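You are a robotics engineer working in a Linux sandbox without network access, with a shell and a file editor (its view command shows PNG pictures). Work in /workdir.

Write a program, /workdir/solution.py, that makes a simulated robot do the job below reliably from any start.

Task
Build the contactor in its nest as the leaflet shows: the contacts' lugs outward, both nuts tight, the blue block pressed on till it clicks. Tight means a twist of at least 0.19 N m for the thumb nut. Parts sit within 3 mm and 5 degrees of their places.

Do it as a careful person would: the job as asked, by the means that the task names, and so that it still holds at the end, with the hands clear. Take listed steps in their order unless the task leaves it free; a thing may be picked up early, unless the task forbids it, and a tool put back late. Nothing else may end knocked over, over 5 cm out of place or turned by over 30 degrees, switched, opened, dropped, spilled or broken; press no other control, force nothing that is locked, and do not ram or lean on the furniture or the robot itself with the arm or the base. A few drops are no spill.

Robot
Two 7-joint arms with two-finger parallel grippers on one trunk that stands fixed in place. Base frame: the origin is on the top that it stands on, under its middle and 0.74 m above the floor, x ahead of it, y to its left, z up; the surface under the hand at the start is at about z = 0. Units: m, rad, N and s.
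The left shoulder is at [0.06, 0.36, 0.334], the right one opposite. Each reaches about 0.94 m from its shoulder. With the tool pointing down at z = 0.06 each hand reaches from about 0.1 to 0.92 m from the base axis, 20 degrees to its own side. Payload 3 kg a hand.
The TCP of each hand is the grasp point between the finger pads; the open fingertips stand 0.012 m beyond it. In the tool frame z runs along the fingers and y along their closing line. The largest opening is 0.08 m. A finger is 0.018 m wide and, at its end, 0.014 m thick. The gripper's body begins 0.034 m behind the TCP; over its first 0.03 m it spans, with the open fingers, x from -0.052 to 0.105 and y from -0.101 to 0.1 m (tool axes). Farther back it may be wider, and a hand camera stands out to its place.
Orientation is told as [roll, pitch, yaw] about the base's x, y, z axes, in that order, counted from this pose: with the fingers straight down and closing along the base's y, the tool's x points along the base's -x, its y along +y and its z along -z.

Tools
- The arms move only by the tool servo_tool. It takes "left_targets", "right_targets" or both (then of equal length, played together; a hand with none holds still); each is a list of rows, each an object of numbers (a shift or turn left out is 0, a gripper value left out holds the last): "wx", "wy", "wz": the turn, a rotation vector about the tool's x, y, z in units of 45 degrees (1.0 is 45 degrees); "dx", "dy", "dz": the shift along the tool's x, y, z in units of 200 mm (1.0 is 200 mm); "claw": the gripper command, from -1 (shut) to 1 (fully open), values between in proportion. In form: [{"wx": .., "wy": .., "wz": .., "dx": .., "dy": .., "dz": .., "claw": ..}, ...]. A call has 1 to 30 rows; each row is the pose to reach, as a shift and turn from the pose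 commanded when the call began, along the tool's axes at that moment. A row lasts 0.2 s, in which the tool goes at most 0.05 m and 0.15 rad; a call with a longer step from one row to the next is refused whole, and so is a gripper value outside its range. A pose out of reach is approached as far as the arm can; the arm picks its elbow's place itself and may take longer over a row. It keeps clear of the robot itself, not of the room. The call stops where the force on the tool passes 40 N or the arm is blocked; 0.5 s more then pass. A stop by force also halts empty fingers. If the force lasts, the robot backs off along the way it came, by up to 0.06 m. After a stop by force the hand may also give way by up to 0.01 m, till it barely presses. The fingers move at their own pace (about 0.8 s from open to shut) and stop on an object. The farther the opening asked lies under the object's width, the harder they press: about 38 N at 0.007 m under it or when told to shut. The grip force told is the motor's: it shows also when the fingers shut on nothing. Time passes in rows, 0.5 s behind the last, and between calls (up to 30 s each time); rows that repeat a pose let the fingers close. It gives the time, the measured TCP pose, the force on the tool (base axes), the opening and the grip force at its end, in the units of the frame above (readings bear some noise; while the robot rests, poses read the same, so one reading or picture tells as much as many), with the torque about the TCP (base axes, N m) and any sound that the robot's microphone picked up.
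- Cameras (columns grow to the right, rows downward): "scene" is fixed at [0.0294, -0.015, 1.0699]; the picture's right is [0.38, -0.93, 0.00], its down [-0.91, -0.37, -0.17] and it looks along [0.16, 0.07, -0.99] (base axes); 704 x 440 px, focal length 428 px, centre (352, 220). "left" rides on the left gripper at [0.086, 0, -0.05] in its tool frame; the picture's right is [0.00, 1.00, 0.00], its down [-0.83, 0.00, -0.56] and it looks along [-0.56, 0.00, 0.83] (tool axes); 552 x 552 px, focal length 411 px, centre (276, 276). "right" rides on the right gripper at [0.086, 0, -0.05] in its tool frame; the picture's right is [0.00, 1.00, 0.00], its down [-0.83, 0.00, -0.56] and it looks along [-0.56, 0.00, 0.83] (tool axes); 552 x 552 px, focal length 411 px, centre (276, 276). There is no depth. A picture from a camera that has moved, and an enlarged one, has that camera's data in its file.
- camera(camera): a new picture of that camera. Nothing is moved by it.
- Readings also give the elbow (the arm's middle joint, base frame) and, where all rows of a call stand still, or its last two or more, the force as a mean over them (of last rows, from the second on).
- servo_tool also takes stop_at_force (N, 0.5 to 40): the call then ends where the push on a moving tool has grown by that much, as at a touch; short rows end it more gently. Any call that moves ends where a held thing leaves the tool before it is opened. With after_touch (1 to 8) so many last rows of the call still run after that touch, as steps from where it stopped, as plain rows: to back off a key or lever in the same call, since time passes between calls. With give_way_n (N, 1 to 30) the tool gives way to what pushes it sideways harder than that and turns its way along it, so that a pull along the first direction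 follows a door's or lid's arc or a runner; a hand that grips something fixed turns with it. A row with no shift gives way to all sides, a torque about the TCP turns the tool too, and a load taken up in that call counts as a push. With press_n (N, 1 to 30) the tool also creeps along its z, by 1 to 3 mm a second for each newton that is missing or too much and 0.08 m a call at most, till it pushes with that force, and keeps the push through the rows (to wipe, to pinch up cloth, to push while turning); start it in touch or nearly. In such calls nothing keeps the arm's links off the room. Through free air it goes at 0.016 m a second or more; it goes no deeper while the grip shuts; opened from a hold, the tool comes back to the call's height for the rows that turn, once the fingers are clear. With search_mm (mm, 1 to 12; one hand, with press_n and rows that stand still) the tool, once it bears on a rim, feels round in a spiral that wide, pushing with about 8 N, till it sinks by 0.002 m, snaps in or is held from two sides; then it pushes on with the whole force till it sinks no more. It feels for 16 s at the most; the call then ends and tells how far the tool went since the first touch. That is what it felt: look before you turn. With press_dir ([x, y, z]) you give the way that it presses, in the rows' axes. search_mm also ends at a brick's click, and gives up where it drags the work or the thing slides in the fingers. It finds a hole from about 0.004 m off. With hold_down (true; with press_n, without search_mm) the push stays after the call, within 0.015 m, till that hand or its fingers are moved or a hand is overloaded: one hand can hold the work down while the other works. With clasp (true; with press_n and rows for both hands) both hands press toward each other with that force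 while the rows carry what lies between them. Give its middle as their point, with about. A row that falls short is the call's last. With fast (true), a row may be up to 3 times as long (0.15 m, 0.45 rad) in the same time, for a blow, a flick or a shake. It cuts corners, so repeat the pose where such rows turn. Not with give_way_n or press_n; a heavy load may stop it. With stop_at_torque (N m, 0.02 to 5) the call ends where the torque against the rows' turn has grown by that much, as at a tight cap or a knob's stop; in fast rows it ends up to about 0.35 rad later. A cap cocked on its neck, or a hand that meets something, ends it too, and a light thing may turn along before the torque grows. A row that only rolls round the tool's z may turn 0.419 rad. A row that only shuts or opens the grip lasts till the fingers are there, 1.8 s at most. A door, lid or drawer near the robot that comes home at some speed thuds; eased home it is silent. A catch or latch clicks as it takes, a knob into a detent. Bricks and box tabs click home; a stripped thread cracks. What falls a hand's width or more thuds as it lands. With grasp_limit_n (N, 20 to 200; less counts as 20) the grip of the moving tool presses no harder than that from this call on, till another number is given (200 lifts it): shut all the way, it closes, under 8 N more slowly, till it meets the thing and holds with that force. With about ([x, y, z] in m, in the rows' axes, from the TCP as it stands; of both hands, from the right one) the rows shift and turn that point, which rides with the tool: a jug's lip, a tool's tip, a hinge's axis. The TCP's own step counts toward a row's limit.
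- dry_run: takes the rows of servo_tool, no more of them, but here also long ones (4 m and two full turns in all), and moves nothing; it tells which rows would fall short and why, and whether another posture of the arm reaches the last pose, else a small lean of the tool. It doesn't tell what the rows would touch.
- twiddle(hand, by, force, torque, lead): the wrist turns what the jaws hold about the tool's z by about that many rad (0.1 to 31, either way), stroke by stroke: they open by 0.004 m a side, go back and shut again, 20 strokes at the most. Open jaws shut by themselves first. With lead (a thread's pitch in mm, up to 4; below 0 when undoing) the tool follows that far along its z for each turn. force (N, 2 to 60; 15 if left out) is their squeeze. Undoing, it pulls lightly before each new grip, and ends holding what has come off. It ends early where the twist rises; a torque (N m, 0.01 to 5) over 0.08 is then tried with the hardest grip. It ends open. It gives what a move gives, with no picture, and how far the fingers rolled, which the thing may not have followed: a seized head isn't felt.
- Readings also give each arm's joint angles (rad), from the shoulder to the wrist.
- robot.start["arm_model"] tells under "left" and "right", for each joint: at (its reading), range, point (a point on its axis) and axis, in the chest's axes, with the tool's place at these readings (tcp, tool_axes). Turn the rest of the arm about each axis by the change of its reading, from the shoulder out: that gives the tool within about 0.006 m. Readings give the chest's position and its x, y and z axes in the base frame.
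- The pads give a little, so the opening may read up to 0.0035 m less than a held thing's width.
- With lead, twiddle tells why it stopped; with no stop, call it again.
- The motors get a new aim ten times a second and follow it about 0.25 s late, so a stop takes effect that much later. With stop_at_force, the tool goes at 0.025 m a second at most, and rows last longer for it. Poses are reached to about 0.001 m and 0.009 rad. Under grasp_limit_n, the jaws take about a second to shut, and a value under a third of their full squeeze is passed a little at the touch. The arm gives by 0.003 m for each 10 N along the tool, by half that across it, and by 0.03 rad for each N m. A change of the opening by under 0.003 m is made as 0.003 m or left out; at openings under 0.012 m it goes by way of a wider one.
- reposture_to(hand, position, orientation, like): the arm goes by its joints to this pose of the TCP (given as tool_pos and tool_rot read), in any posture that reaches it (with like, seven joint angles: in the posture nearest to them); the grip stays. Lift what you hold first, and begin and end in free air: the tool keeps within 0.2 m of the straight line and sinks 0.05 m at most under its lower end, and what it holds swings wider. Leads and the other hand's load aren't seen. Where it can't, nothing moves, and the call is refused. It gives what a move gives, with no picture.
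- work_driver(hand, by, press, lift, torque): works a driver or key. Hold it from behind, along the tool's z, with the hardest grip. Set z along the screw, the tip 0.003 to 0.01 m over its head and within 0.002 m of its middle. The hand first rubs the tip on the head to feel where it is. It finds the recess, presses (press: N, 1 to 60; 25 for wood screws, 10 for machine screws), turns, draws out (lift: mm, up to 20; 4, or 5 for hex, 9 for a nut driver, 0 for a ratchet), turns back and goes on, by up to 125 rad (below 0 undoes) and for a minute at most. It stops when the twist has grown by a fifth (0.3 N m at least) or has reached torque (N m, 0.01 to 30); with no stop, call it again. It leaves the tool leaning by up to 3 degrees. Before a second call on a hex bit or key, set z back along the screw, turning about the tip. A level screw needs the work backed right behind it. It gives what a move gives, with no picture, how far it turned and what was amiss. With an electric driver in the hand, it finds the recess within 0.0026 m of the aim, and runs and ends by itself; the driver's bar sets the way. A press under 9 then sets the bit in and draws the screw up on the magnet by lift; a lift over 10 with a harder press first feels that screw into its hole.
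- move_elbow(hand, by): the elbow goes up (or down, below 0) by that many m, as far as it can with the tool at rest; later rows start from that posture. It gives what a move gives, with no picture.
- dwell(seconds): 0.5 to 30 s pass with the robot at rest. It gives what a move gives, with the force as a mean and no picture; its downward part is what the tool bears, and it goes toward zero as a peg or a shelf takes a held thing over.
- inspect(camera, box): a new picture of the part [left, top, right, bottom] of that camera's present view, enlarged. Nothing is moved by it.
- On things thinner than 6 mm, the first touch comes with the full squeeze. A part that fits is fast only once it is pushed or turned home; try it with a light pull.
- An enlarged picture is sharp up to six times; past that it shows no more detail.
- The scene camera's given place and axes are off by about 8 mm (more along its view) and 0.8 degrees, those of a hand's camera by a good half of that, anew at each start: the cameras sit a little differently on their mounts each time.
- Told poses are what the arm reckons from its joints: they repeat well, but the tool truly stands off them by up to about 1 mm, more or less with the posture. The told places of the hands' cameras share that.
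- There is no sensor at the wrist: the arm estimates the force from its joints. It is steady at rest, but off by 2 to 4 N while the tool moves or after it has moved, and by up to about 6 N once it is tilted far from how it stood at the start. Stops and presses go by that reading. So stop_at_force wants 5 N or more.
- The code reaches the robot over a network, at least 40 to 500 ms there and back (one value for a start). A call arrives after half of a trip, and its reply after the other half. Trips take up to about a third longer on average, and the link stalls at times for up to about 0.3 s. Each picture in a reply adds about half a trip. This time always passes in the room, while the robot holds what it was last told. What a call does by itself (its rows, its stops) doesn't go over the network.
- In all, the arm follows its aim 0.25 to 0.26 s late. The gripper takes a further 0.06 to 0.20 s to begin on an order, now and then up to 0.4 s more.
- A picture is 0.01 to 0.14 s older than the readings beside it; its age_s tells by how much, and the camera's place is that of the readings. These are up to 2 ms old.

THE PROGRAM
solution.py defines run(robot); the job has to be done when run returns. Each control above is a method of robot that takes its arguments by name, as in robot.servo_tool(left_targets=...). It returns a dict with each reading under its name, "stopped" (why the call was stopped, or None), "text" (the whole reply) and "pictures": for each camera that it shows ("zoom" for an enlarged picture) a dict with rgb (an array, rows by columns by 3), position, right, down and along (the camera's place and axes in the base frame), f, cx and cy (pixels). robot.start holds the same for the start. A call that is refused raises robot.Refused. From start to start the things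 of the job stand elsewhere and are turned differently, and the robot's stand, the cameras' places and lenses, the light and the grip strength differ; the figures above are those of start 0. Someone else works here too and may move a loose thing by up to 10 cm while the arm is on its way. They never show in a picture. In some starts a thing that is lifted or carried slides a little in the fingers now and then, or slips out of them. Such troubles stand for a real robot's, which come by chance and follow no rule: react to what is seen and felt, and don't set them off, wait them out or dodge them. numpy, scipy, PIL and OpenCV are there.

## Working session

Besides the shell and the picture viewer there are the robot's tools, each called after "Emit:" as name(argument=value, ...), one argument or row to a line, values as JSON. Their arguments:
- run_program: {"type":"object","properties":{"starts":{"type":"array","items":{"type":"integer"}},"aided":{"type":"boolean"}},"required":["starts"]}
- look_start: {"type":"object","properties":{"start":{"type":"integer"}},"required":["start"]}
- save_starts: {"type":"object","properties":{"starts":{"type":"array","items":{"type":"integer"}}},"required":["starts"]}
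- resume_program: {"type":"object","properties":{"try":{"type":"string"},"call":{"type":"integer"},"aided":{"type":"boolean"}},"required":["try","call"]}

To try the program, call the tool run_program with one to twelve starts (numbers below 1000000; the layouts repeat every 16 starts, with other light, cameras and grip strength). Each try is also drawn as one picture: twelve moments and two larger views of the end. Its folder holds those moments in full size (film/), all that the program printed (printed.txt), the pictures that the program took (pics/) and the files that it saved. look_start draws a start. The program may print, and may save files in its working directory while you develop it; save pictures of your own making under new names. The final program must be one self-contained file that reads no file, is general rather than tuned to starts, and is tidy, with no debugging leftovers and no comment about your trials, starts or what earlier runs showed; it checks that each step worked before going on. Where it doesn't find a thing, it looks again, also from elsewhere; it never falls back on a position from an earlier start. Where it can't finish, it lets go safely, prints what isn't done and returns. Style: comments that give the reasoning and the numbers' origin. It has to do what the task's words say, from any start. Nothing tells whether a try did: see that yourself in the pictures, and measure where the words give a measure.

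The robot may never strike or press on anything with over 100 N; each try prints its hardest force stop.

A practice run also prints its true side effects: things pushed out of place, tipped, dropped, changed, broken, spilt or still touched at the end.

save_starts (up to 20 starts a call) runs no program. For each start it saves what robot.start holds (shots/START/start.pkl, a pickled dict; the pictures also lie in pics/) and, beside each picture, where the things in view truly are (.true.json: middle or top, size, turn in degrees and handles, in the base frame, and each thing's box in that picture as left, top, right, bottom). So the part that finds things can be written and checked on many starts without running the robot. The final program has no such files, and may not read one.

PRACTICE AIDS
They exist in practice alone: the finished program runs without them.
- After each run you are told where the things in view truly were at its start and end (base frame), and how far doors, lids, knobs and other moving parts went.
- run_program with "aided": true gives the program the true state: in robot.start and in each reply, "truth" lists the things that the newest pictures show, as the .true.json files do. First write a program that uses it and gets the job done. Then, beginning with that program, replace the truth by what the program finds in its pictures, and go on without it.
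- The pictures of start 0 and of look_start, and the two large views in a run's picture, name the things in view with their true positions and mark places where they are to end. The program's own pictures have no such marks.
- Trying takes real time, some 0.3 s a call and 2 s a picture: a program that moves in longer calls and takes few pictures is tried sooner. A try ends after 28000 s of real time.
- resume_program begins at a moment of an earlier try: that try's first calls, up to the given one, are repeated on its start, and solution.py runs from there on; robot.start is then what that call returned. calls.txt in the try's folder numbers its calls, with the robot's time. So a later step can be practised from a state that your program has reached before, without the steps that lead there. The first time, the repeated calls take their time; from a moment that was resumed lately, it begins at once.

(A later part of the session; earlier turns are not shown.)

Emit:
run_program(
  starts=[60,76,38,41,42,43,45,47,48],
)

```text
start 60: the program ran to its end; ended at 1601 s after 833 calls; force stops 0; side effects: none; picture: runs/038_start60/film.png
truly, at the start (base frame, m): magnet coil middle [0.227, 0.343, 0.014], turned -10.0 degrees; return spring middle [0.387, 0.367, 0.007], turned 37.0 degrees; contact carrier middle [0.26, 0.523, 0.02], turned -18.0 degrees; contact bridge middle [0.213, 0.064, 0.006], turned 38.0 degrees; contact bridge middle [0.374, 0.295, 0.006], turned -130.0 degrees; contact bridge middle [0.01, -0.087, 0.006], turned 167.0 degrees; terminal rail middle [0.282, 0.376, 0.011], turned -89.0 degrees; fixed contact middle [0.46, 0.02, 0.01], turned -51.0 degrees; fixed contact middle [0.177, 0.175, 0.01], turned -124.0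 degrees; fixed contact middle [0.318, -0.104, 0.01], turned 69.0 degrees; terminal rail middle [0.382, 0.508, 0.011], turned 120.0 degrees; fixed contact middle [0.354, -0.16, 0.01], turned -83.0 degrees; fixed contact middle [0.138, -0.114, 0.01], turned -101.0 degrees; fixed contact middle [0.414, -0.077, 0.01], turned 153.0 degrees; arc chute middle [0.461, 0.278, 0.02], turned 92.0 degrees; thumb nut middle [0.116, -0.009, 0.007], turned -88.0 degrees
truly, at the end (base frame, m): terminal rail middle [0.27, 0.15, 0.077], turned -90.0 degrees; fixed contact middle [0.268, 0.12, 0.086], turned -90.0 degrees; fixed contact middle [0.269, 0.179, 0.086], turned -90.0 degrees; fixed contact middle [0.331, 0.149, 0.085], turned 88.0 degrees; terminal rail middle [0.33, 0.149, 0.077], turned 90.0 degrees; fixed contact middle [0.269, 0.149, 0.086], turned -90.0 degrees; fixed contact middle [0.331, 0.179, 0.085], turned 89.0 degrees; fixed contact middle [0.331, 0.119, 0.085], turned 89.0 degrees; arc chute middle [0.3, 0.15, 0.095], turned 90.0 degrees; thumb nut middle [0.3, 0.208, 0.115], turned -154.0 degrees; thumb nut middle [0.3, 0.092, 0.115], turned -129.0 degrees; auxiliary block middle [0.3, 0.15, 0.121], turned -90.0 degrees
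Setback: the right arm fell short of its aim
Setback: the nut stops 11 mm over its seat
BUILT

start 76: the program ran to its end; ended at 1279 s after 752 calls; force stops 0; side effects: none; picture: runs/038_start76/film.png
truly, at the start (base frame, m): magnet coil middle [0.227, 0.343, 0.014], turned -10.0 degrees; return spring middle [0.387, 0.367, 0.007], turned 37.0 degrees; contact carrier middle [0.26, 0.523, 0.02], turned -18.0 degrees; contact bridge middle [0.213, 0.064, 0.006], turned 38.0 degrees; contact bridge middle [0.374, 0.295, 0.006], turned -130.0 degrees; contact bridge middle [0.01, -0.087, 0.006], turned 167.0 degrees; terminal rail middle [0.282, 0.376, 0.011], turned -88.0 degrees; fixed contact middle [0.46, 0.02, 0.01], turned -51.0 degrees; fixed contact middle [0.177, 0.175, 0.01], turned -124.0 degrees; fixed contact middle [0.318, -0.104, 0.01], turned 69.0 degrees; terminal rail middle [0.382, 0.508, 0.011], turned 120.0 degrees; fixed contact middle [0.354, -0.16, 0.01], turned -83.0 degrees; fixed contact middle [0.138, -0.114, 0.01], turned -101.0 degrees; fixed contact middle [0.415, -0.076, 0.01], turned 153.0 degrees; arc chute middle [0.461, 0.279, 0.02], turned 92.0 degrees; thumb nut middle [0.116, -0.009, 0.007], turned -88.0 degrees
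truly, at the end (base frame, m): contact carrier middle [0.3, 0.15, 0.074], turned 90.0 degrees; contact bridge middle [0.301, 0.119, 0.089], turned 90.0 degrees; contact bridge middle [0.301, 0.149, 0.089], turned 89.0 degrees; contact bridge middle [0.301, 0.179, 0.089], turned 90.0 degrees; terminal rail middle [0.27, 0.15, 0.077], turned -90.0 degrees; fixed contact middle [0.27, 0.18, 0.086], turned -90.0 degrees; fixed contact middle [0.269, 0.151, 0.086], turned -90.0 degrees; fixed contact middle [0.331, 0.15, 0.085], turned 89.0 degrees; terminal rail middle [0.33, 0.15, 0.077], turned 90.0 degrees; fixed contact middle [0.269, 0.121, 0.086], turned -90.0 degrees; fixed contact middle [0.331, 0.18, 0.085], turned 90.0 degrees; fixed contact middle [0.331, 0.12, 0.085], turned 89.0 degrees; arc chute middle [0.301, 0.151, 0.095], turned 90.0 degrees; thumb nut middle [0.3, 0.208, 0.115], turned -157.0 degrees; thumb nut middle [0.3, 0.092, 0.115], turned -140.0 degrees; auxiliary block middle [0.301, 0.151, 0.121], turned -91.0 degrees
BUILT

start 38: the program ran to its end; ended at 1289 s after 697 calls; force stops 0; side effects: none; picture: runs/038_start38/film.png
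truly, at the start (base frame, m): magnet coil middle [0.027, 0.215, 0.014], turned -93.0 degrees; return spring middle [0.446, 0.031, 0.007], turned -146.0 degrees; contact carrier middle [0.186, 0.1, 0.02], turned 85.0 degrees; contact bridge middle [0.47, -0.196, 0.006], turned 12.0 degrees; contact bridge middle [0.456, -0.063, 0.006], turned -68.0 degrees; contact bridge middle [0.238, -0.321, 0.006], turned 19.0 degrees; terminal rail middle [0.422, 0.122, 0.011], turned 8.0 degrees; fixed contact middle [0.352, -0.267, 0.01], turned -164.0 degrees; fixed contact middle [0.206, 0.003, 0.01], turned 58.0 degrees; fixed contact middle [0.211, -0.141, 0.01], turned -133.0 degrees; terminal rail middle [0.43, 0.352, 0.011], turned -93.0 degrees; fixed contact middle [0.304, -0.343, 0.01], turned 4.0 degrees; fixed contact middle [0.414, -0.32, 0.01], turned -173.0 degrees; fixed contact middle [0.151, -0.071, 0.01], turned 151.0 degrees; arc chute middle [0.404, 0.211, 0.02], turned -161.0 degrees; thumb nut middle [0.471, -0.343, 0.007], turned 4.0 degrees
truly, at the end (base frame, m): contact carrier middle [0.301, 0.0, 0.074], turned 90.0 degrees; contact bridge middle [0.301, 0.001, 0.089], turned -90.0 degrees; contact bridge middle [0.301, 0.03, 0.089], turned -90.0 degrees; contact bridge middle [0.301, -0.029, 0.089], turned 89.0 degrees; terminal rail middle [0.271, 0.0, 0.077], turned -90.0 degrees; fixed contact middle [0.27, 0.0, 0.086], turned -89.0 degrees; fixed contact middle [0.27, 0.03, 0.086], turned -90.0 degrees; fixed contact middle [0.27, -0.03, 0.086], turned -90.0 degrees; terminal rail middle [0.33, 0.0, 0.077], turned -90.0 degrees; fixed contact middle [0.331, 0.03, 0.085], turned 91.0 degrees; fixed contact middle [0.331, 0.0, 0.085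], turned 91.0 degrees; fixed contact middle [0.331, -0.03, 0.085], turned 91.0 degrees; arc chute middle [0.301, 0.0, 0.095], turned -90.0 degrees; thumb nut middle [0.3, 0.058, 0.115], turned -64.0 degrees; thumb nut middle [0.3, -0.058, 0.115], turned -102.0 degrees; auxiliary block middle [0.301, 0.0, 0.121], turned 90.0 degrees
BUILT

start 41: the program ran to its end; ended at 1379 s after 726 calls; force stops 0; side effects: none; picture: runs/038_start41/film.png
truly, at the start (base frame, m): magnet coil middle [0.457, -0.114, 0.014], turned -99.0 degrees; return spring middle [0.362, -0.184, 0.007], turned 97.0 degrees; contact carrier middle [0.259, 0.202, 0.02], turned -38.0 degrees; contact bridge middle [0.34, 0.059, 0.006], turned -120.0 degrees; contact bridge middle [0.305, -0.23, 0.006], turned -115.0 degrees; contact bridge middle [0.211, -0.243, 0.006], turned 21.0 degrees; terminal rail middle [0.138, 0.201, 0.011], turned 87.0 degrees; fixed contact middle [0.127, -0.032, 0.01], turned 90.0 degrees; fixed contact middle [0.172, 0.051, 0.01], turned 178.0 degrees; terminal rail middle [0.335, 0.329, 0.011], turned 19.0 degrees; fixed contact middle [0.356, -0.297, 0.01], turned -168.0 degrees; fixed contact middle [0.173, -0.113, 0.01], turned 16.0 degrees; fixed contact middle [0.416, 0.0, 0.01], turned -81.0 degrees; arc chute middle [0.421, 0.185, 0.02], turned -13.0 degrees; thumb nut middle [0.13, -0.144, 0.007], turned 175.0 degrees; thumb nut middle [0.248, -0.322, 0.007], turned 82.0 degrees
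truly, at the end (base frame, m): magnet coil middle [0.3, -0.05, 0.026], turned 180.0 degrees; return spring middle [0.299, -0.05, 0.047], turned 146.0 degrees; contact carrier middle [0.3, -0.05, 0.074], turned -90.0 degrees; contact bridge middle [0.299, -0.08, 0.089], turned -90.0 degrees; contact bridge middle [0.3, -0.02, 0.089], turned -90.0 degrees; contact bridge middle [0.299, -0.05, 0.089], turned 89.0 degrees; terminal rail middle [0.269, -0.05, 0.077], turned 90.0 degrees; fixed contact middle [0.33, -0.08, 0.085], turned 90.0 degrees; fixed contact middle [0.331, -0.02, 0.085], turned 88.0 degrees; fixed contact middle [0.331, -0.05, 0.085], turned 90.0 degrees; terminal rail middle [0.329, -0.05, 0.077], turned 90.0 degrees; fixed contact middle [0.268, -0.08, 0.086], turned -91.0 degrees; fixed contact middle [0.269, -0.02, 0.086], turned -91.0 degrees; fixed contact middle [0.269, -0.05, 0.086], turned -90.0 degrees; arc chute middle [0.3, -0.05, 0.095], turned 90.0 degrees; thumb nut middle [0.3, 0.008, 0.115], turned 127.0 degrees
Setback: the chute stops 32 mm over its seat
BUILT

start 42: the program ran to its end; ended at 1377 s after 728 calls; force stops 0; side effects: none; picture: runs/038_start42/film.png
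truly, at the start (base frame, m): magnet coil middle [0.418, 0.032, 0.014], turned -177.0 degrees; return spring middle [0.28, 0.155, 0.007], turned 118.0 degrees; contact carrier middle [0.277, 0.074, 0.02], turned -168.0 degrees; contact bridge middle [0.438, -0.238, 0.006], turned 51.0 degrees; contact bridge middle [0.429, -0.122, 0.006], turned 136.0 degrees; contact bridge middle [0.279, -0.232, 0.006], turned -65.0 degrees; terminal rail middle [0.227, 0.29, 0.011], turned -63.0 degrees; fixed contact middle [0.212, -0.176, 0.01], turned 23.0 degrees; fixed contact middle [0.396, -0.409, 0.01], turned -55.0 degrees; terminal rail middle [0.432, 0.158, 0.011], turned -75.0 degrees; fixed contact middle [0.337, -0.235, 0.01], turned -27.0 degrees; fixed contact middle [0.445, -0.022, 0.01], turned -91.0 degrees; fixed contact middle [0.376, -0.158, 0.01], turned 171.0 degrees; arc chute middle [0.144, 0.16, 0.02], turned 166.0 degrees; thumb nut middle [0.302, -0.379, 0.007], turned 162.0 degrees; thumb nut middle [0.403, -0.329, 0.007], turned -61.0 degrees
truly, at the end (base frame, m): contact bridge middle [0.299, -0.021, 0.089], turned 90.0 degrees; contact bridge middle [0.299, -0.051, 0.089], turned 90.0 degrees; contact bridge middle [0.299, -0.08, 0.089], turned -90.0 degrees; terminal rail middle [0.33, -0.05, 0.077], turned -90.0 degrees; fixed contact middle [0.269, -0.08, 0.085], turned -92.0 degrees; fixed contact middle [0.331, -0.08, 0.086], turned 91.0 degrees; fixed contact middle [0.331, -0.02, 0.086], turned 90.0 degrees; terminal rail middle [0.27, -0.05, 0.077], turned -90.0 degrees; fixed contact middle [0.269, -0.05, 0.085], turned -91.0 degrees; fixed contact middle [0.269, -0.021, 0.085], turned -90.0 degrees; fixed contact middle [0.331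, -0.05, 0.086], turned 90.0 degrees; arc chute middle [0.299, -0.05, 0.095], turned 90.0 degrees; thumb nut middle [0.3, -0.108, 0.115], turned 113.0 degrees; thumb nut middle [0.3, 0.008, 0.115], turned -113.0 degrees; auxiliary block middle [0.299, -0.05, 0.121], turned 90.0 degrees
BUILT

start 43: the program ran to its end; ended at 1359 s after 701 calls; force stops 0; side effects: none; picture: runs/038_start43/film.png
truly, at the start (base frame, m): magnet coil middle [0.476, 0.292, 0.014], turned 36.0 degrees; return spring middle [0.397, -0.068, 0.007], turned -177.0 degrees; contact carrier middle [0.391, 0.334, 0.02], turned 71.0 degrees; contact bridge middle [0.213, -0.179, 0.006], turned -129.0 degrees; contact bridge middle [0.207, -0.283, 0.006], turned 57.0 degrees; contact bridge middle [0.298, -0.263, 0.006], turned -151.0 degrees; terminal rail middle [0.267, 0.204, 0.011], turned 67.0 degrees; fixed contact middle [0.399, -0.379, 0.01], turned 137.0 degrees; fixed contact middle [0.438, -0.278, 0.01], turned 97.0 degrees; fixed contact middle [0.274, -0.192, 0.01], turned -162.0 degrees; fixed contact middle [0.17, -0.031, 0.01], turned -177.0 degrees; arc chute middle [0.39, 0.109, 0.02], turned -123.0 degrees; thumb nut middle [0.256, -0.448, 0.007], turned 113.0 degrees; thumb nut middle [0.34, -0.039, 0.007], turned 90.0 degrees; auxiliary block middle [0.27, -0.134, 0.013], turned 84.0 degrees; leaflet middle [0.559, 0.0, 0.133], turned -90.0 degrees
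truly, at the end (base frame, m): contact bridge middle [0.251, -0.03, 0.089], turned -90.0 degrees; terminal rail middle [0.28, 0.0, 0.077], turned 90.0 degrees; fixed contact middle [0.282, 0.0, 0.086], turned 89.0 degrees; fixed contact middle [0.281, 0.03, 0.086], turned 92.0 degrees; fixed contact middle [0.282, -0.03, 0.086], turned 91.0 degrees; terminal rail middle [0.22, -0.001, 0.077], turned 90.0 degrees; fixed contact middle [0.218, -0.001, 0.085], turned -90.0 degrees; fixed contact middle [0.218, 0.029, 0.085], turned -89.0 degrees; fixed contact middle [0.219, -0.03, 0.085], turned -90.0 degrees; arc chute middle [0.249, 0.0, 0.095], turned -90.0 degrees; thumb nut middle [0.25, -0.058, 0.115], turned 42.0 degrees; auxiliary block middle [0.249, 0.0, 0.121], turned 90.0 degrees
BUILT

start 45: the program ran to its end; ended at 1283 s after 689 calls; force stops 0; side effects: none; picture: runs/038_start45/film.png
truly, at the start (base frame, m): magnet coil middle [0.253, 0.105, 0.014], turned 87.0 degrees; return spring middle [0.358, -0.195, 0.007], turned -79.0 degrees; contact carrier middle [0.097, 0.189, 0.02], turned 87.0 degrees; contact bridge middle [0.289, -0.269, 0.006], turned 112.0 degrees; contact bridge middle [0.113, -0.151, 0.006], turned -147.0 degrees; contact bridge middle [0.45, -0.435, 0.006], turned 23.0 degrees; fixed contact middle [0.111, -0.051, 0.01], turned -71.0 degrees; fixed contact middle [0.128, 0.038, 0.01], turned 18.0 degrees; fixed contact middle [0.42, -0.14, 0.01], turned -36.0 degrees; terminal rail middle [0.205, -0.013, 0.011], turned -87.0 degrees; fixed contact middle [0.421, 0.007, 0.01], turned -106.0 degrees; fixed contact middle [0.16, -0.246, 0.01], turned 93.0 degrees; fixed contact middle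 [0.235, -0.433, 0.01], turned 18.0 degrees; arc chute middle [0.352, 0.151, 0.02], turned -58.0 degrees; thumb nut middle [0.22, -0.18, 0.007], turned -162.0 degrees; thumb nut middle [0.394, -0.287, 0.007], turned -148.0 degrees
truly, at the end (base frame, m): magnet coil middle [0.3, -0.049, 0.026], turned 90.0 degrees; return spring middle [0.299, -0.049, 0.047], turned -41.0 degrees; contact carrier middle [0.299, -0.049, 0.074], turned 90.0 degrees; contact bridge middle [0.299, -0.079, 0.089], turned -90.0 degrees; contact bridge middle [0.3, -0.049, 0.089], turned -90.0 degrees; contact bridge middle [0.3, -0.019, 0.089], turned 90.0 degrees; terminal rail middle [0.27, -0.049, 0.077], turned -90.0 degrees; fixed contact middle [0.269, -0.079, 0.086], turned -90.0 degrees; fixed contact middle [0.33, -0.079, 0.085], turned 90.0 degrees; fixed contact middle [0.331, -0.049, 0.085], turned 90.0 degrees; terminal rail middle [0.33, -0.049, 0.077], turned -90.0 degrees; fixed contact middle [0.269, -0.049, 0.086], turned -89.0 degrees; fixed contact middle [0.269, -0.019, 0.086], turned -91.0 degrees; fixed contact middle [0.331, -0.019, 0.085], turned 90.0 degrees; arc chute middle [0.3, -0.05, 0.095], turned -90.0 degrees; thumb nut middle [0.3, -0.108, 0.115], turned 147.0 degrees
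Setback: the left arm stopped on its way: stopped in row 4 (left hand): the held thing left the tool; the commanded pose is now the measured one
BUILT

start 47: the program ran to its end; ended at 1505 s after 827 calls; force stops 0; side effects: none; picture: runs/038_start47/film.png
truly, at the start (base frame, m): magnet coil middle [0.359, 0.232, 0.014], turned 73.0 degrees; return spring middle [0.506, 0.366, 0.007], turned -43.0 degrees; contact carrier middle [0.288, 0.372, 0.02], turned 83.0 degrees; contact bridge middle [0.391, 0.01, 0.006], turned -124.0 degrees; contact bridge middle [0.37, -0.076, 0.006], turned -172.0 degrees; contact bridge middle [0.114, 0.047, 0.006], turned 44.0 degrees; terminal rail middle [0.275, 0.529, 0.011], turned 146.0 degrees; fixed contact middle [0.273, -0.306, 0.01], turned 25.0 degrees; fixed contact middle [0.447, -0.078, 0.01], turned -99.0 degrees; fixed contact middle [0.201, 0.078, 0.01], turned -113.0 degrees; terminal rail middle [0.166, 0.243, 0.011], turned -74.0 degrees; fixed contact middle [0.503, -0.257, 0.01], turned -95.0 degrees; fixed contact middle [0.182, -0.149, 0.01], turned 104.0 degrees; fixed contact middle [0.438, -0.23, 0.01], turned 73.0 degrees; arc chute middle [0.45, 0.207, 0.02], turned -70.0 degrees; thumb nut middle [0.253, -0.233, 0.007], turned 53.0 degrees
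truly, at the end (base frame, m): contact bridge middle [0.3, 0.069, 0.089], turned -91.0 degrees; terminal rail middle [0.33, 0.1, 0.077], turned 90.0 degrees; fixed contact middle [0.331, 0.13, 0.086], turned 90.0 degrees; fixed contact middle [0.269, 0.099, 0.085], turned -89.0 degrees; fixed contact middle [0.269, 0.129, 0.085], turned -89.0 degrees; terminal rail middle [0.27, 0.099, 0.077], turned -90.0 degrees; fixed contact middle [0.269, 0.07, 0.085], turned -90.0 degrees; fixed contact middle [0.331, 0.1, 0.086], turned 90.0 degrees; fixed contact middle [0.33, 0.07, 0.086], turned 89.0 degrees; arc chute middle [0.3, 0.099, 0.095], turned -90.0 degrees; thumb nut middle [0.3, 0.042, 0.115], turned -19.0 degrees; thumb nut middle [0.3, 0.158, 0.115], turned 41.0 degrees; auxiliary block middle [0.3, 0.099, 0.121], turned 90.0 degrees
Setback: the right arm stopped on its way: stopped in row 13 (right hand): the held thing left the tool; the commanded pose is now the measured one
Setback: the right arm stopped on its way: stopped in row 6 (right hand): the held thing left the tool; the commanded pose is now the measured one
BUILT

start 48: the program ran to its end; ended at 1261 s after 762 calls; force stops 0; side effects: none; picture: runs/038_start48/film.png
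truly, at the start (base frame, m): magnet coil middle [0.3, 0.317, 0.014], turned -12.0 degrees; return spring middle [0.442, 0.133, 0.007], turned -48.0 degrees; contact carrier middle [0.239, 0.444, 0.02], turned 132.0 degrees; contact bridge middle [0.369, -0.081, 0.006], turned 96.0 degrees; contact bridge middle [0.366, -0.15, 0.006], turned -35.0 degrees; contact bridge middle [0.251, -0.18, 0.006], turned 157.0 degrees; terminal rail middle [0.078, 0.163, 0.011], turned 91.0 degrees; fixed contact middle [0.12, 0.059, 0.01], turned 20.0 degrees; fixed contact middle [0.181, -0.248, 0.01], turned 59.0 degrees; fixed contact middle [0.154, -0.035, 0.01], turned -130.0 degrees; terminal rail middle [0.382, 0.448, 0.011], turned 160.0 degrees; fixed contact middle [0.396, 0.031, 0.01], turned 64.0 degrees; fixed contact middle [0.301, 0.011, 0.01], turned 18.0 degrees; fixed contact middle [0.335, -0.288, 0.01], turned 68.0 degrees; arc chute middle [0.412, 0.276, 0.02], turned 110.0 degrees; thumb nut middle [0.097, -0.078, 0.007], turned -80.0 degrees
truly, at the end (base frame, m): magnet coil middle [0.3, 0.15, 0.026], turned 180.0 degrees; return spring middle [0.3, 0.149, 0.047], turned 4.0 degrees; contact carrier middle [0.3, 0.151, 0.074], turned 90.0 degrees; contact bridge middle [0.3, 0.18, 0.089], turned 89.0 degrees; contact bridge middle [0.3, 0.121, 0.089], turned -90.0 degrees; contact bridge middle [0.3, 0.151, 0.089], turned 90.0 degrees; terminal rail middle [0.271, 0.15, 0.077], turned 90.0 degrees; fixed contact middle [0.27, 0.12, 0.086], turned -91.0 degrees; fixed contact middle [0.27, 0.18, 0.086], turned -90.0 degrees; fixed contact middle [0.269, 0.151, 0.086], turned -90.0 degrees; terminal rail middle [0.33, 0.149, 0.077], turned 89.0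 degrees; fixed contact middle [0.331, 0.12, 0.085], turned 89.0 degrees; fixed contact middle [0.331, 0.149, 0.085], turned 89.0 degrees; fixed contact middle [0.331, 0.179, 0.085], turned 89.0 degrees; arc chute middle [0.3, 0.15, 0.095], turned 90.0 degrees; thumb nut middle [0.301, 0.208, 0.115], turned -130.0 degrees
BUILT
```

```bash
cd /workdir && ls && wc -l src/* && cat dev/build.sh && cat dev/c.sh && cat dev/lg.sh
```

```text
__pycache__
build
dev
pics
runs
shots
solution.py
src
start0
view
   101 src/10_geometry.py
   223 src/20_models.py
    52 src/25_shapes.py
   244 src/30_vision.py
   301 src/40_finding.py
   214 src/50_arm.py
   103 src/60_room.py
   227 src/70_plan.py
   273 src/80_bench.py
   551 src/90_job.py
  2289 total
#!/bin/bash
# usage: build.sh [extra dev file appended]
cd /workdir
cat src/*.py > build/core.py
cat build/core.py "$@" > solution.py
python3 -m py_compile solution.py && wc -l solution.py
#!/bin/bash
# c.sh RUN pattern before after [nth]
n=$(grep -n "$2" /workdir/runs/$1/dev.log | sed -n "${5:-1}p" | cut -d: -f1)
sed -n "$((n-$3)),$((n+$4))p" /workdir/runs/$1/dev.log | grep -v checkpoint | sed 's/\[servo_tool stopped: stopped in row \([0-9]*\) ([a-z]* hand): the force on the tool changed.*/[touch \1]/; s/  */ /g; s/frame sup//' | cut -c1-${W:-160}; echo
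#!/bin/bash
# lg.sh RUN [pattern to drop]: compact dev log
f=/workdir/runs/$1/dev.log
grep -v "${2:-checkpoint}" $f | grep -v '^ *File\|^    [a-z(]\|^$' | sed 's/\[servo_tool stopped: stopped in row \([0-9]*\) ([a-z]* hand): the force on the tool changed.*/[touch \1]/; s/  */ /g' | cut -c1-${W:-170}
```

```bash
cd /workdir && cat src/10_geometry* src/20_models* src/25_shapes*
```

```text
"""Builds the contactor in its nest, in the leaflet's order.

The hand cameras do all the looking.  Every thing has a small solid model, and
the model's edges are fitted to the pictures: to find a part on the mat, to see
how it lies in the fingers, to see where its seat is, and to check that it sits.
Parts that cannot be taken straight to their seat (too near an arm's foot, the
leaflet or the frame, or too far off) are first fetched to a free spot.

Poses are 4 x 4 matrices in metres.  Models and grips are written in millimetres.
"""
import itertools
from collections import Counter, namedtuple
from contextlib import suppress
from functools import cached_property, lru_cache

import cv2
import numpy as np
from scipy.optimize import least_squares
from scipy.spatial.transform import Rotation

MM = 0.001
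DEG = np.pi / 180
BOTH = (-1, 1)
inv = np.linalg.inv
norm = np.linalg.norm


class Trouble(Exception):
    """A step did not work; the text says what was seen or felt."""


class DeadEnd(Trouble):
    """A step did not work, and cannot be begun anew."""


# ---------------------------------------------------------------- geometry

def turn(x=0.0, y=0.0, z=0.0):
    return Rotation.from_rotvec([x, y, z]).as_matrix()


def pose(place=(0, 0, 0), axes=np.eye(3)):
    T = np.eye(4)
    T[:3, :3], T[:3, 3] = axes, place
    return T


def flat(x=0.0, y=0.0, z=0.0, yaw=0.0):
    return pose((x, y, z), turn(z=yaw))


def twist(step):
    """The pose made of a shift and a rotation vector, six numbers in all."""
    return pose(step[:3], turn(*step[3:]))


def untwist(T):
    return np.r_[T[:3, 3], Rotation.from_matrix(T[:3, :3]).as_rotvec()]


def carry(T, points):
    return np.asarray(points) @ T[:3, :3].T + T[:3, 3]


def unit(v):
    return v / np.maximum(norm(v, axis=-1, keepdims=True), 1e-12)


def wrap(angle, period=2 * np.pi):
    return (angle + period / 2) % period - period / 2


def yaw_of(T):
    return np.arctan2(T[1, 0], T[0, 0])


def tilt_of(T):
    return np.arccos(np.clip(T[2, 2], -1, 1))


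def raised(T, height):
    return flat(z=height) @ T


def lattice(*steps):
    """The poses made of all combinations of these shifts (mm) and turns (degrees), along and about x, y and z."""
    values = np.array(list(itertools.product(*(np.atleast_1d(step) for step in steps)))) * np.repeat([MM, DEG], 3)
    poses = np.tile(np.eye(4), (len(values), 1, 1))
    poses[:, :3, :3], poses[:, :3, 3] = Rotation.from_rotvec(values[:, 3:]).as_matrix(), values[:, :3]
    return poses


def span(count, stride):
    return np.arange(-int(count), count + 1) * stride


def spread(*values):
    """Standard deviations of a pose: three in mm, then three in degrees."""
    return np.array(values, float) * np.repeat([MM, DEG], 3)


# ------------------------------------------------------------ solid models
# A model is a list of pieces.  A piece may have a convex body ("corners" and
# "planes"), sharp "edges", and "wires": centre lines with a radius, whose
# outline depends on where they are seen from.

def prism(low, high):
    low, high = np.array(low, float) * MM, np.array(high, float) * MM
    sides = unit(np.cross(np.roll(low, -1, 0) - low, high - low))
    planes = np.vstack([np.c_[sides, (sides * low).sum(1)],
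                        [0, 0, -1, -low[0, 2]], [0, 0, 1, high[0, 2]]])
    edges = [np.stack([rim, np.roll(rim, -1, 0)], 1) for rim in (low, high)]
    return {"planes": planes, "corners": np.vstack([low, high]),
            "edges": np.concatenate(edges + [np.stack([low, high], 1)])}


def box(x, y, length, width, z0, z1, top=None):
    """An upright box about (x, y); top gives its upper size where it tapers."""
    def rim(a, b, z):
        return [(x + i * a / 2, y + j * b / 2, z) for i, j in ((1, -1), (1, 1), (-1, 1), (-1, -1))]
    return prism(rim(length, width, z0), rim(*(top or (length, width)), z1))


def circle(x, y, diameter, z, count):
    angles = np.arange(count) * 2 * np.pi / count
    return np.c_[x + diameter / 2 * np.cos(angles), y + diameter / 2 * np.sin(angles), np.full(count, z)]


def hoop(x, y, diameter, z, wire=0.0):
    """A level circle: the rim of a bore or, with a wire radius, a turn of a spring."""
    count = max(12, int(1.5 * diameter))
    rim = circle(x, y, diameter / np.cos(np.pi / count), z, count) * MM
    return {"wires": [(a, b, wire * MM) for a, b in zip(rim, np.roll(rim, -1, 0))]}


def rod(x, y, diameter, z0, z1):
    body = prism(circle(x, y, diameter, z0, 8), circle(x, y, diameter, z1, 8))
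    axis = np.array([(x, y, z0), (x, y, z1)]) * MM
    return {"planes": body["planes"], "corners": body["corners"], "wires": [(*axis, diameter / 2 * MM)]}


def pin(x, y, z0, z1):
    """Pins and studs are all 5 mm thick and taper to 3 mm at the tip."""
    return [rod(x, y, 5, z0, z1 - 2), hoop(x, y, 5, z0), hoop(x, y, 3, z1)]


def square_ring(outer, inner, z0, z1):
    middle, wall = (outer + inner) / 4, (outer - inner) / 2
    return ([box(s * middle, 0, wall, outer, z0, z1) for s in BOTH]
            + [box(0, s * middle, inner, wall, z0, z1) for s in BOTH])


class Shape:
    """A model, with points strewn along all of its edges."""

    def __init__(self, pieces, spacing=1.5):
        bodies = [p for p in pieces if "planes" in p]
        most = max(len(p["planes"]) for p in bodies)
        self.planes = np.array([np.resize(p["planes"], (most, 4)) for p in bodies])
        self.hulls = [p["corners"] for p in bodies]
        self.low, self.high = np.vstack(self.hulls).min(0), np.vstack(self.hulls).max(0)
        self.middle = (self.low + self.high) / 2

        def strew(a, b, radius=0.0):
            count = max(1, int(norm(b - a) / (spacing * MM)))
            points = a + np.outer((np.arange(count) + 0.5) / count, b - a)
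            return np.c_[points, np.tile(np.r_[unit(b - a), radius], (count, 1))]

        marks = [strew(a, b, s * radius) for p in pieces for a, b, radius in p.get("wires", ())
                 for s in (BOTH if radius else (1,))]
        for a, b in (edge for p in pieces for edge in p.get("edges", ())):
            # Where pieces join flush there is no edge: two or all four of the
            # quarters round the line are then filled.
            line = strew(a, b)
            u = unit(np.cross(b - a, (1, 0, 0) if abs(line[0, 5]) > 0.7 else (0, 0, 1)))
            v = np.cross(line[0, 3:6], u)
            filled = sum(self.holds(line[:, :3] + 0.25 * MM * (i * u + j * v)) for i in BOTH for j in BOTH)
            marks.append(line[(filled < 2) | (filled == 3)])
        marks = np.vstack(marks)
        self.points, self.tangents, self.radii = marks[:, :3], marks[:, 3:6], marks[:, 6:]

    def holds(self, points):
        return ((self.planes[..., :3] @ points.T - self.planes[..., 3:]).max(1) < 0).any(0).astype(int)

    def near(self, point, margin):
        return bool(((point > self.low - margin) & (point < self.high + margin)).all())

    def outline(self, eye):
        return self.points + self.radii * unit(np.cross(self.tangents, self.points - eye))

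    def hides(self, points, eye):
        """Which points have this body between them and the eye (shrunk a little, to spare its own edges)."""
        rays = unit(points - eye)
        near = norm(np.cross(rays, self.middle - eye), axis=1) < norm(self.high - self.low) / 2
        gap = self.planes[..., 3:] - 0.15 * MM - self.planes[..., :3] @ points[near].T
        rate = self.planes[..., :3] @ (eye - points[near]).T
        cut = gap / np.where(abs(rate) < 1e-12, 1e-12, rate)
        enter = np.where(rate <= -1e-12, cut, 0).max(1)
        leave = np.where(rate > -1e-12, cut, 1).min(1)
        hidden = np.zeros(len(points), bool)
        hidden[near] = (enter < leave).any(0)
        return hidden


# All sizes below were measured in hand-camera pictures taken from several sides.
# Each model has its origin under its middle, on the face that it stands on.

def frame_model():
    """The magnet frame as it stands in the nest, 6 mm over the mat; x runs from wall to wall."""
    pieces = [box(0, 0, 132, 89.8, 6, 12), box(0, 0, 18, 18, 12, 44), box(0, 0, 18, 18, 44, 46, (16, 16))]
    for s in BOTH:
        pieces += [box(s * 55.05, 0, 21.9, 89.8, 12, 50), box(s * 58.35, 0, 15.3, 89.8, 50, 66),
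                   box(0, s * 43.1, 88.2, 3.6, 12, 21.8), box(s * 37, 0, 7.8, 17.8, 12, 45.9)]
        pieces += pin(s * 58, 0, 66, 119.6)
        for t in BOTH:
            pieces += [box(s * 47.4, t * 27.8, 6.6, 34.2, 50, 66)] + pin(s * 58, t * 30, 66, 74)
    return pieces


def nest_model():
    pieces = [box(0, 0, 184, 110, 0, 6)]
    for s, t in itertools.product(BOTH, BOTH):
        pieces += [box(s * 70.5, t * 42.5, 8, 22, 6, 18), box(s * 59, t * 49.5, 15, 8, 6, 18)]
    return pieces


def coil_model():
    return square_ring(42, 19.4, 0, 2.5) + square_ring(37.8, 19.4, 2.5, 25.4) + square_ring(42, 19.4, 25.4, 27.9)


def spring_model():
    # The body is what a mask of the mat shows of it; the turns hide too little to matter.
    body = prism(circle(0, 0, 31.6, 0, 16), circle(0, 0, 31.6, 14, 16))
    return [{"planes": body["planes"] * (1, 1, 1, 0), "corners": body["corners"]},
            *(hoop(0, 0, 29, z, 1.3) for z in (1.3, 7, 12.7))]


def carrier_model():
    pieces = [box(0, 0, 81.8, 19.6, 0, 7), box(0, 0, 100, 19.9, 7, 12.2)]
    for x in (-30, 0, 30):
        pieces += [box(x, 0, 13.8, 17.8, 12.2, 28.4), box(x, 0, 5, 13.9, 28.4, 37.5),
                   box(x, 0, 5, 13.9, 37.5, 39.9, (3.1, 12))]
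    return pieces


def rail_model():
    pieces = [box(0, 0, 131.9, 25.9, 0, 9.9)]
    for s in BOTH:
        pieces += [hoop(s * 58, 0, 6.1, 9.9), box(s * 15, 0, 6.3, 25.6, 9.9, 13.9),
                   box(s * 43.1, 0, 2.5, 25.6, 9.9, 13.9)]
    return pieces + [piece for x in (-30, 0, 30) for piece in pin(x, 0, 9.9, 22)]


def contact_model():
    """The origin is in the bore; the lug stands at -y, the silver pad lies at +y."""
    return [box(0, -1, 20.8, 33.9, 0, 2.9), box(0, -16.5, 20.8, 2.9, 2.9, 18.9),
            hoop(0, 0, 6.4, 2.9), hoop(0, 10, 8, 3.2)]


def bridge_model():
    return ([box(s * 5.5, 0, 4.8, 45.8, 0, 2.9) for s in BOTH] + [box(0, s * 15.3, 6.2, 15.2, 0, 2.9) for s in BOTH]
            + [box(s * 7.03, 0, 1.74, 45.8, 2.9, 10.9) for s in BOTH])


def chute_model():
    pieces = [box(0, 0, 132, 49.9, 26.2, 31.9), box(0, 0, 22, 12, 31.9, 38.5)]
    for s in BOTH:
        pieces += [box(s * 56.55, 0, 18.9, 49.9, 0, 26.2), box(s * 15, 0, 2.9, 49.8, 7, 26.2),
                   hoop(s * 58, 0, 6.4, 31.9)]
    return pieces


def nut_model():
    body = prism(circle(0, 0, 24.4, 4, 16), circle(0, 0, 24.4, 14, 16))
    return [{**rod(0, 0, 24.4, 4, 14), "planes": body["planes"], "corners": body["corners"]}, rod(0, 0, 12, 0, 4),
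            hoop(0, 0, 24.4, 4), hoop(0, 0, 24.4, 14), hoop(0, 0, 5.6, 14)]


def block_model():
    """Four screws on top, and underneath the pocket that takes the chute's head."""
    pieces = [box(0, 0, 39.8, 32, 0, 26.2), {"wires": [(a, b, 0) for a, b in box(0, 0, 22.8, 12.8, 0, 7)["edges"][:4]]}]
    return pieces + [hoop(s * 11, t * 9, diameter, z) for s in BOTH for t in BOTH
                     for diameter, z in ((8.6, 26.2), (5.4, 28.2))]


def skin(pieces, spacing):
    """Points all over the faces of box-like pieces."""
    points = []
    for low, high in (piece["corners"].reshape(2, 4, 3) for piece in pieces):
        sizes = norm([high[1] - high[0], high[2] - high[1], high[0] - low[0]], axis=1)
        shares = np.array(list(itertools.product(*(np.linspace(0, 1, int(s / spacing / MM) + 2) for s in sizes))))
        u, v, w = shares[(shares % 1 == 0).any(1)].T[..., None]
        below, above = (rim[0] + u * (rim[1] - rim[0]) + v * (rim[2] - rim[1]) for rim in (low, high))
        points.append(below + w * (above - below))
    return np.vstack(points)


def leaflet_model():
    """A tent board; x runs along its ridge."""
    return [box(0, 0, 416, 180, 0, 265, (416, 2))]


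def plinth_model():
    """The foot of the camera's post, which stands on the base frame's origin."""
    return [prism(circle(0, 0, 97, 0, 16), circle(0, 0, 97, 45, 16)), box(0, 0, 64, 64, 45, 61)]


def finger_model(opening, extra=0.0):
    """Both fingers in the hand's frame: origin at the TCP, z up the hand, x toward the camera."""
    def rim(side, width, thickness, z):
        near, far = opening / 2, opening / 2 + thickness + extra
        ends = (near, far, far, near) if side > 0 else (-far, -near, -near, -far)
        return [(i * (width / 2 + extra), y, z) for i, y in zip((1, 1, -1, -1), ends)]
    return [prism(rim(s, *low), rim(s, *high)) for s in BOTH
            for low, high in (((18, 14.5, -12), (22, 26, 21)), ((22, 26, 21), (22, 26, 34)))]


def palm_model():
    """The gripper's body, its cable box, the camera with its bracket, and the flange."""
    return [box(0, 0, 40, 200, 34, 50, (54, 204)), box(0, 0, 54, 204, 50, 105), box(-41, 0, 22, 28, 44, 83),
            box(44, 0, 34, 20, 76, 100), box(70, 0, 18, 20, 68, 90), box(93, 0, 30, 28, 49, 84),
            box(0, 0, 84, 84, 105, 135), box(0, 0, 110, 110, 135, 250)]


SHAPES = {"frame": Shape(frame_model(), 2.5), "nest": Shape(nest_model(), 3),
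          "stand": Shape(frame_model() + nest_model(), 3),
          "leaflet": Shape(leaflet_model(), 5), "plinth": Shape(plinth_model(), 5),
          "coil": Shape(coil_model()), "spring": Shape(spring_model()), "carrier": Shape(carrier_model()),
          "rail": Shape(rail_model()), "contact": Shape(contact_model(), 1), "bridge": Shape(bridge_model(), 1),
          "chute": Shape(chute_model()), "nut": Shape(nut_model(), 1), "block": Shape(block_model())}

# The turn after which a thing looks the same again, in degrees; round things have none.
PERIODS = {"stand": 180, "leaflet": 180, "coil": 90, "spring": 0, "carrier": 180, "rail": 180,
           "contact": 360, "bridge": 180, "chute": 180, "nut": 0, "block": 180}

# Typical colours, as log(red / green) and log(blue / green).
TINTS = {"stand": (0.02, -0.03), "coil": (0.1, -0.2), "spring": (-0.05, -0.03), "carrier": (1.0, -0.05),
         "rail": (0.02, -0.03), "contact": (0.5, -0.35), "bridge": (0.55, -0.35), "chute": (0.05, -0.12),
         "nut": (0.25, -0.85), "block": (-0.3, 0.35)}



# A part that has fallen lies turned about its x or its y axis.  For each such axis: the angles at
# which it can rest (degrees), a point where it can be pinched along that axis, and its width there.
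X, Y = np.eye(3)[:2]
FALLS = {
    "coil": [(X, (90,), (0, 0, 14), 40)],
    "spring": [(X, (90,), (0, 0, 7), 31.6)],
    "carrier": [(X, (90,), (0, 0, 25), 73.8)],
    "rail": [(X, (90,), (0, 0, 26), 65)],
    "contact": [(X, (90, 207), (0, -12, 5), 20.8), (Y, (90,), (0, -16.5, 14), 2.9), (-Y, (90,), (0, -16.5, 14), 2.9)],
    "bridge": [(Y, (90, 180), (0, 0, 5), 45.8), (X, (90,), (0, 0, 5), 15.8)],
    "chute": [(X, (90,), (0, 0, 44), 22)],
    "nut": [(X, (90, 180), (0, 0, 9), 24.4)],
    "block": [(X, (90, 180), (0, 0, 13), 39.8), (Y, (90,), (0, 0, 13), 32)],
}
# T is the part's pose over its spot on the mat; a turn back about the axis leads to the rest numbered back.
Rest = namedtuple("Rest", "T axis point width back")


def grounded(kind, axes):
    """The pose of a part that is turned like this, with its middle over the origin and its lowest corner on the mat."""
    shape = SHAPES[kind]
    return pose((*-axes[:2] @ shape.middle, -(np.vstack(shape.hulls) @ axes[2]).min()), axes)


@lru_cache(None)
def rests(kind):
    """The ways in which a thing can lie on the mat; number 0 is upright."""
    found = [Rest(np.eye(4), None, None, None, 0)]
    for axis, angles, point, width in FALLS.get(kind, ()):
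        for i, angle in enumerate(angles):
            T = grounded(kind, turn(*axis * angle * DEG))
            found.append(Rest(T, axis, carry(T, np.array(point) * MM) / MM, width, len(found) - 1 if i else 0))
    return found
```

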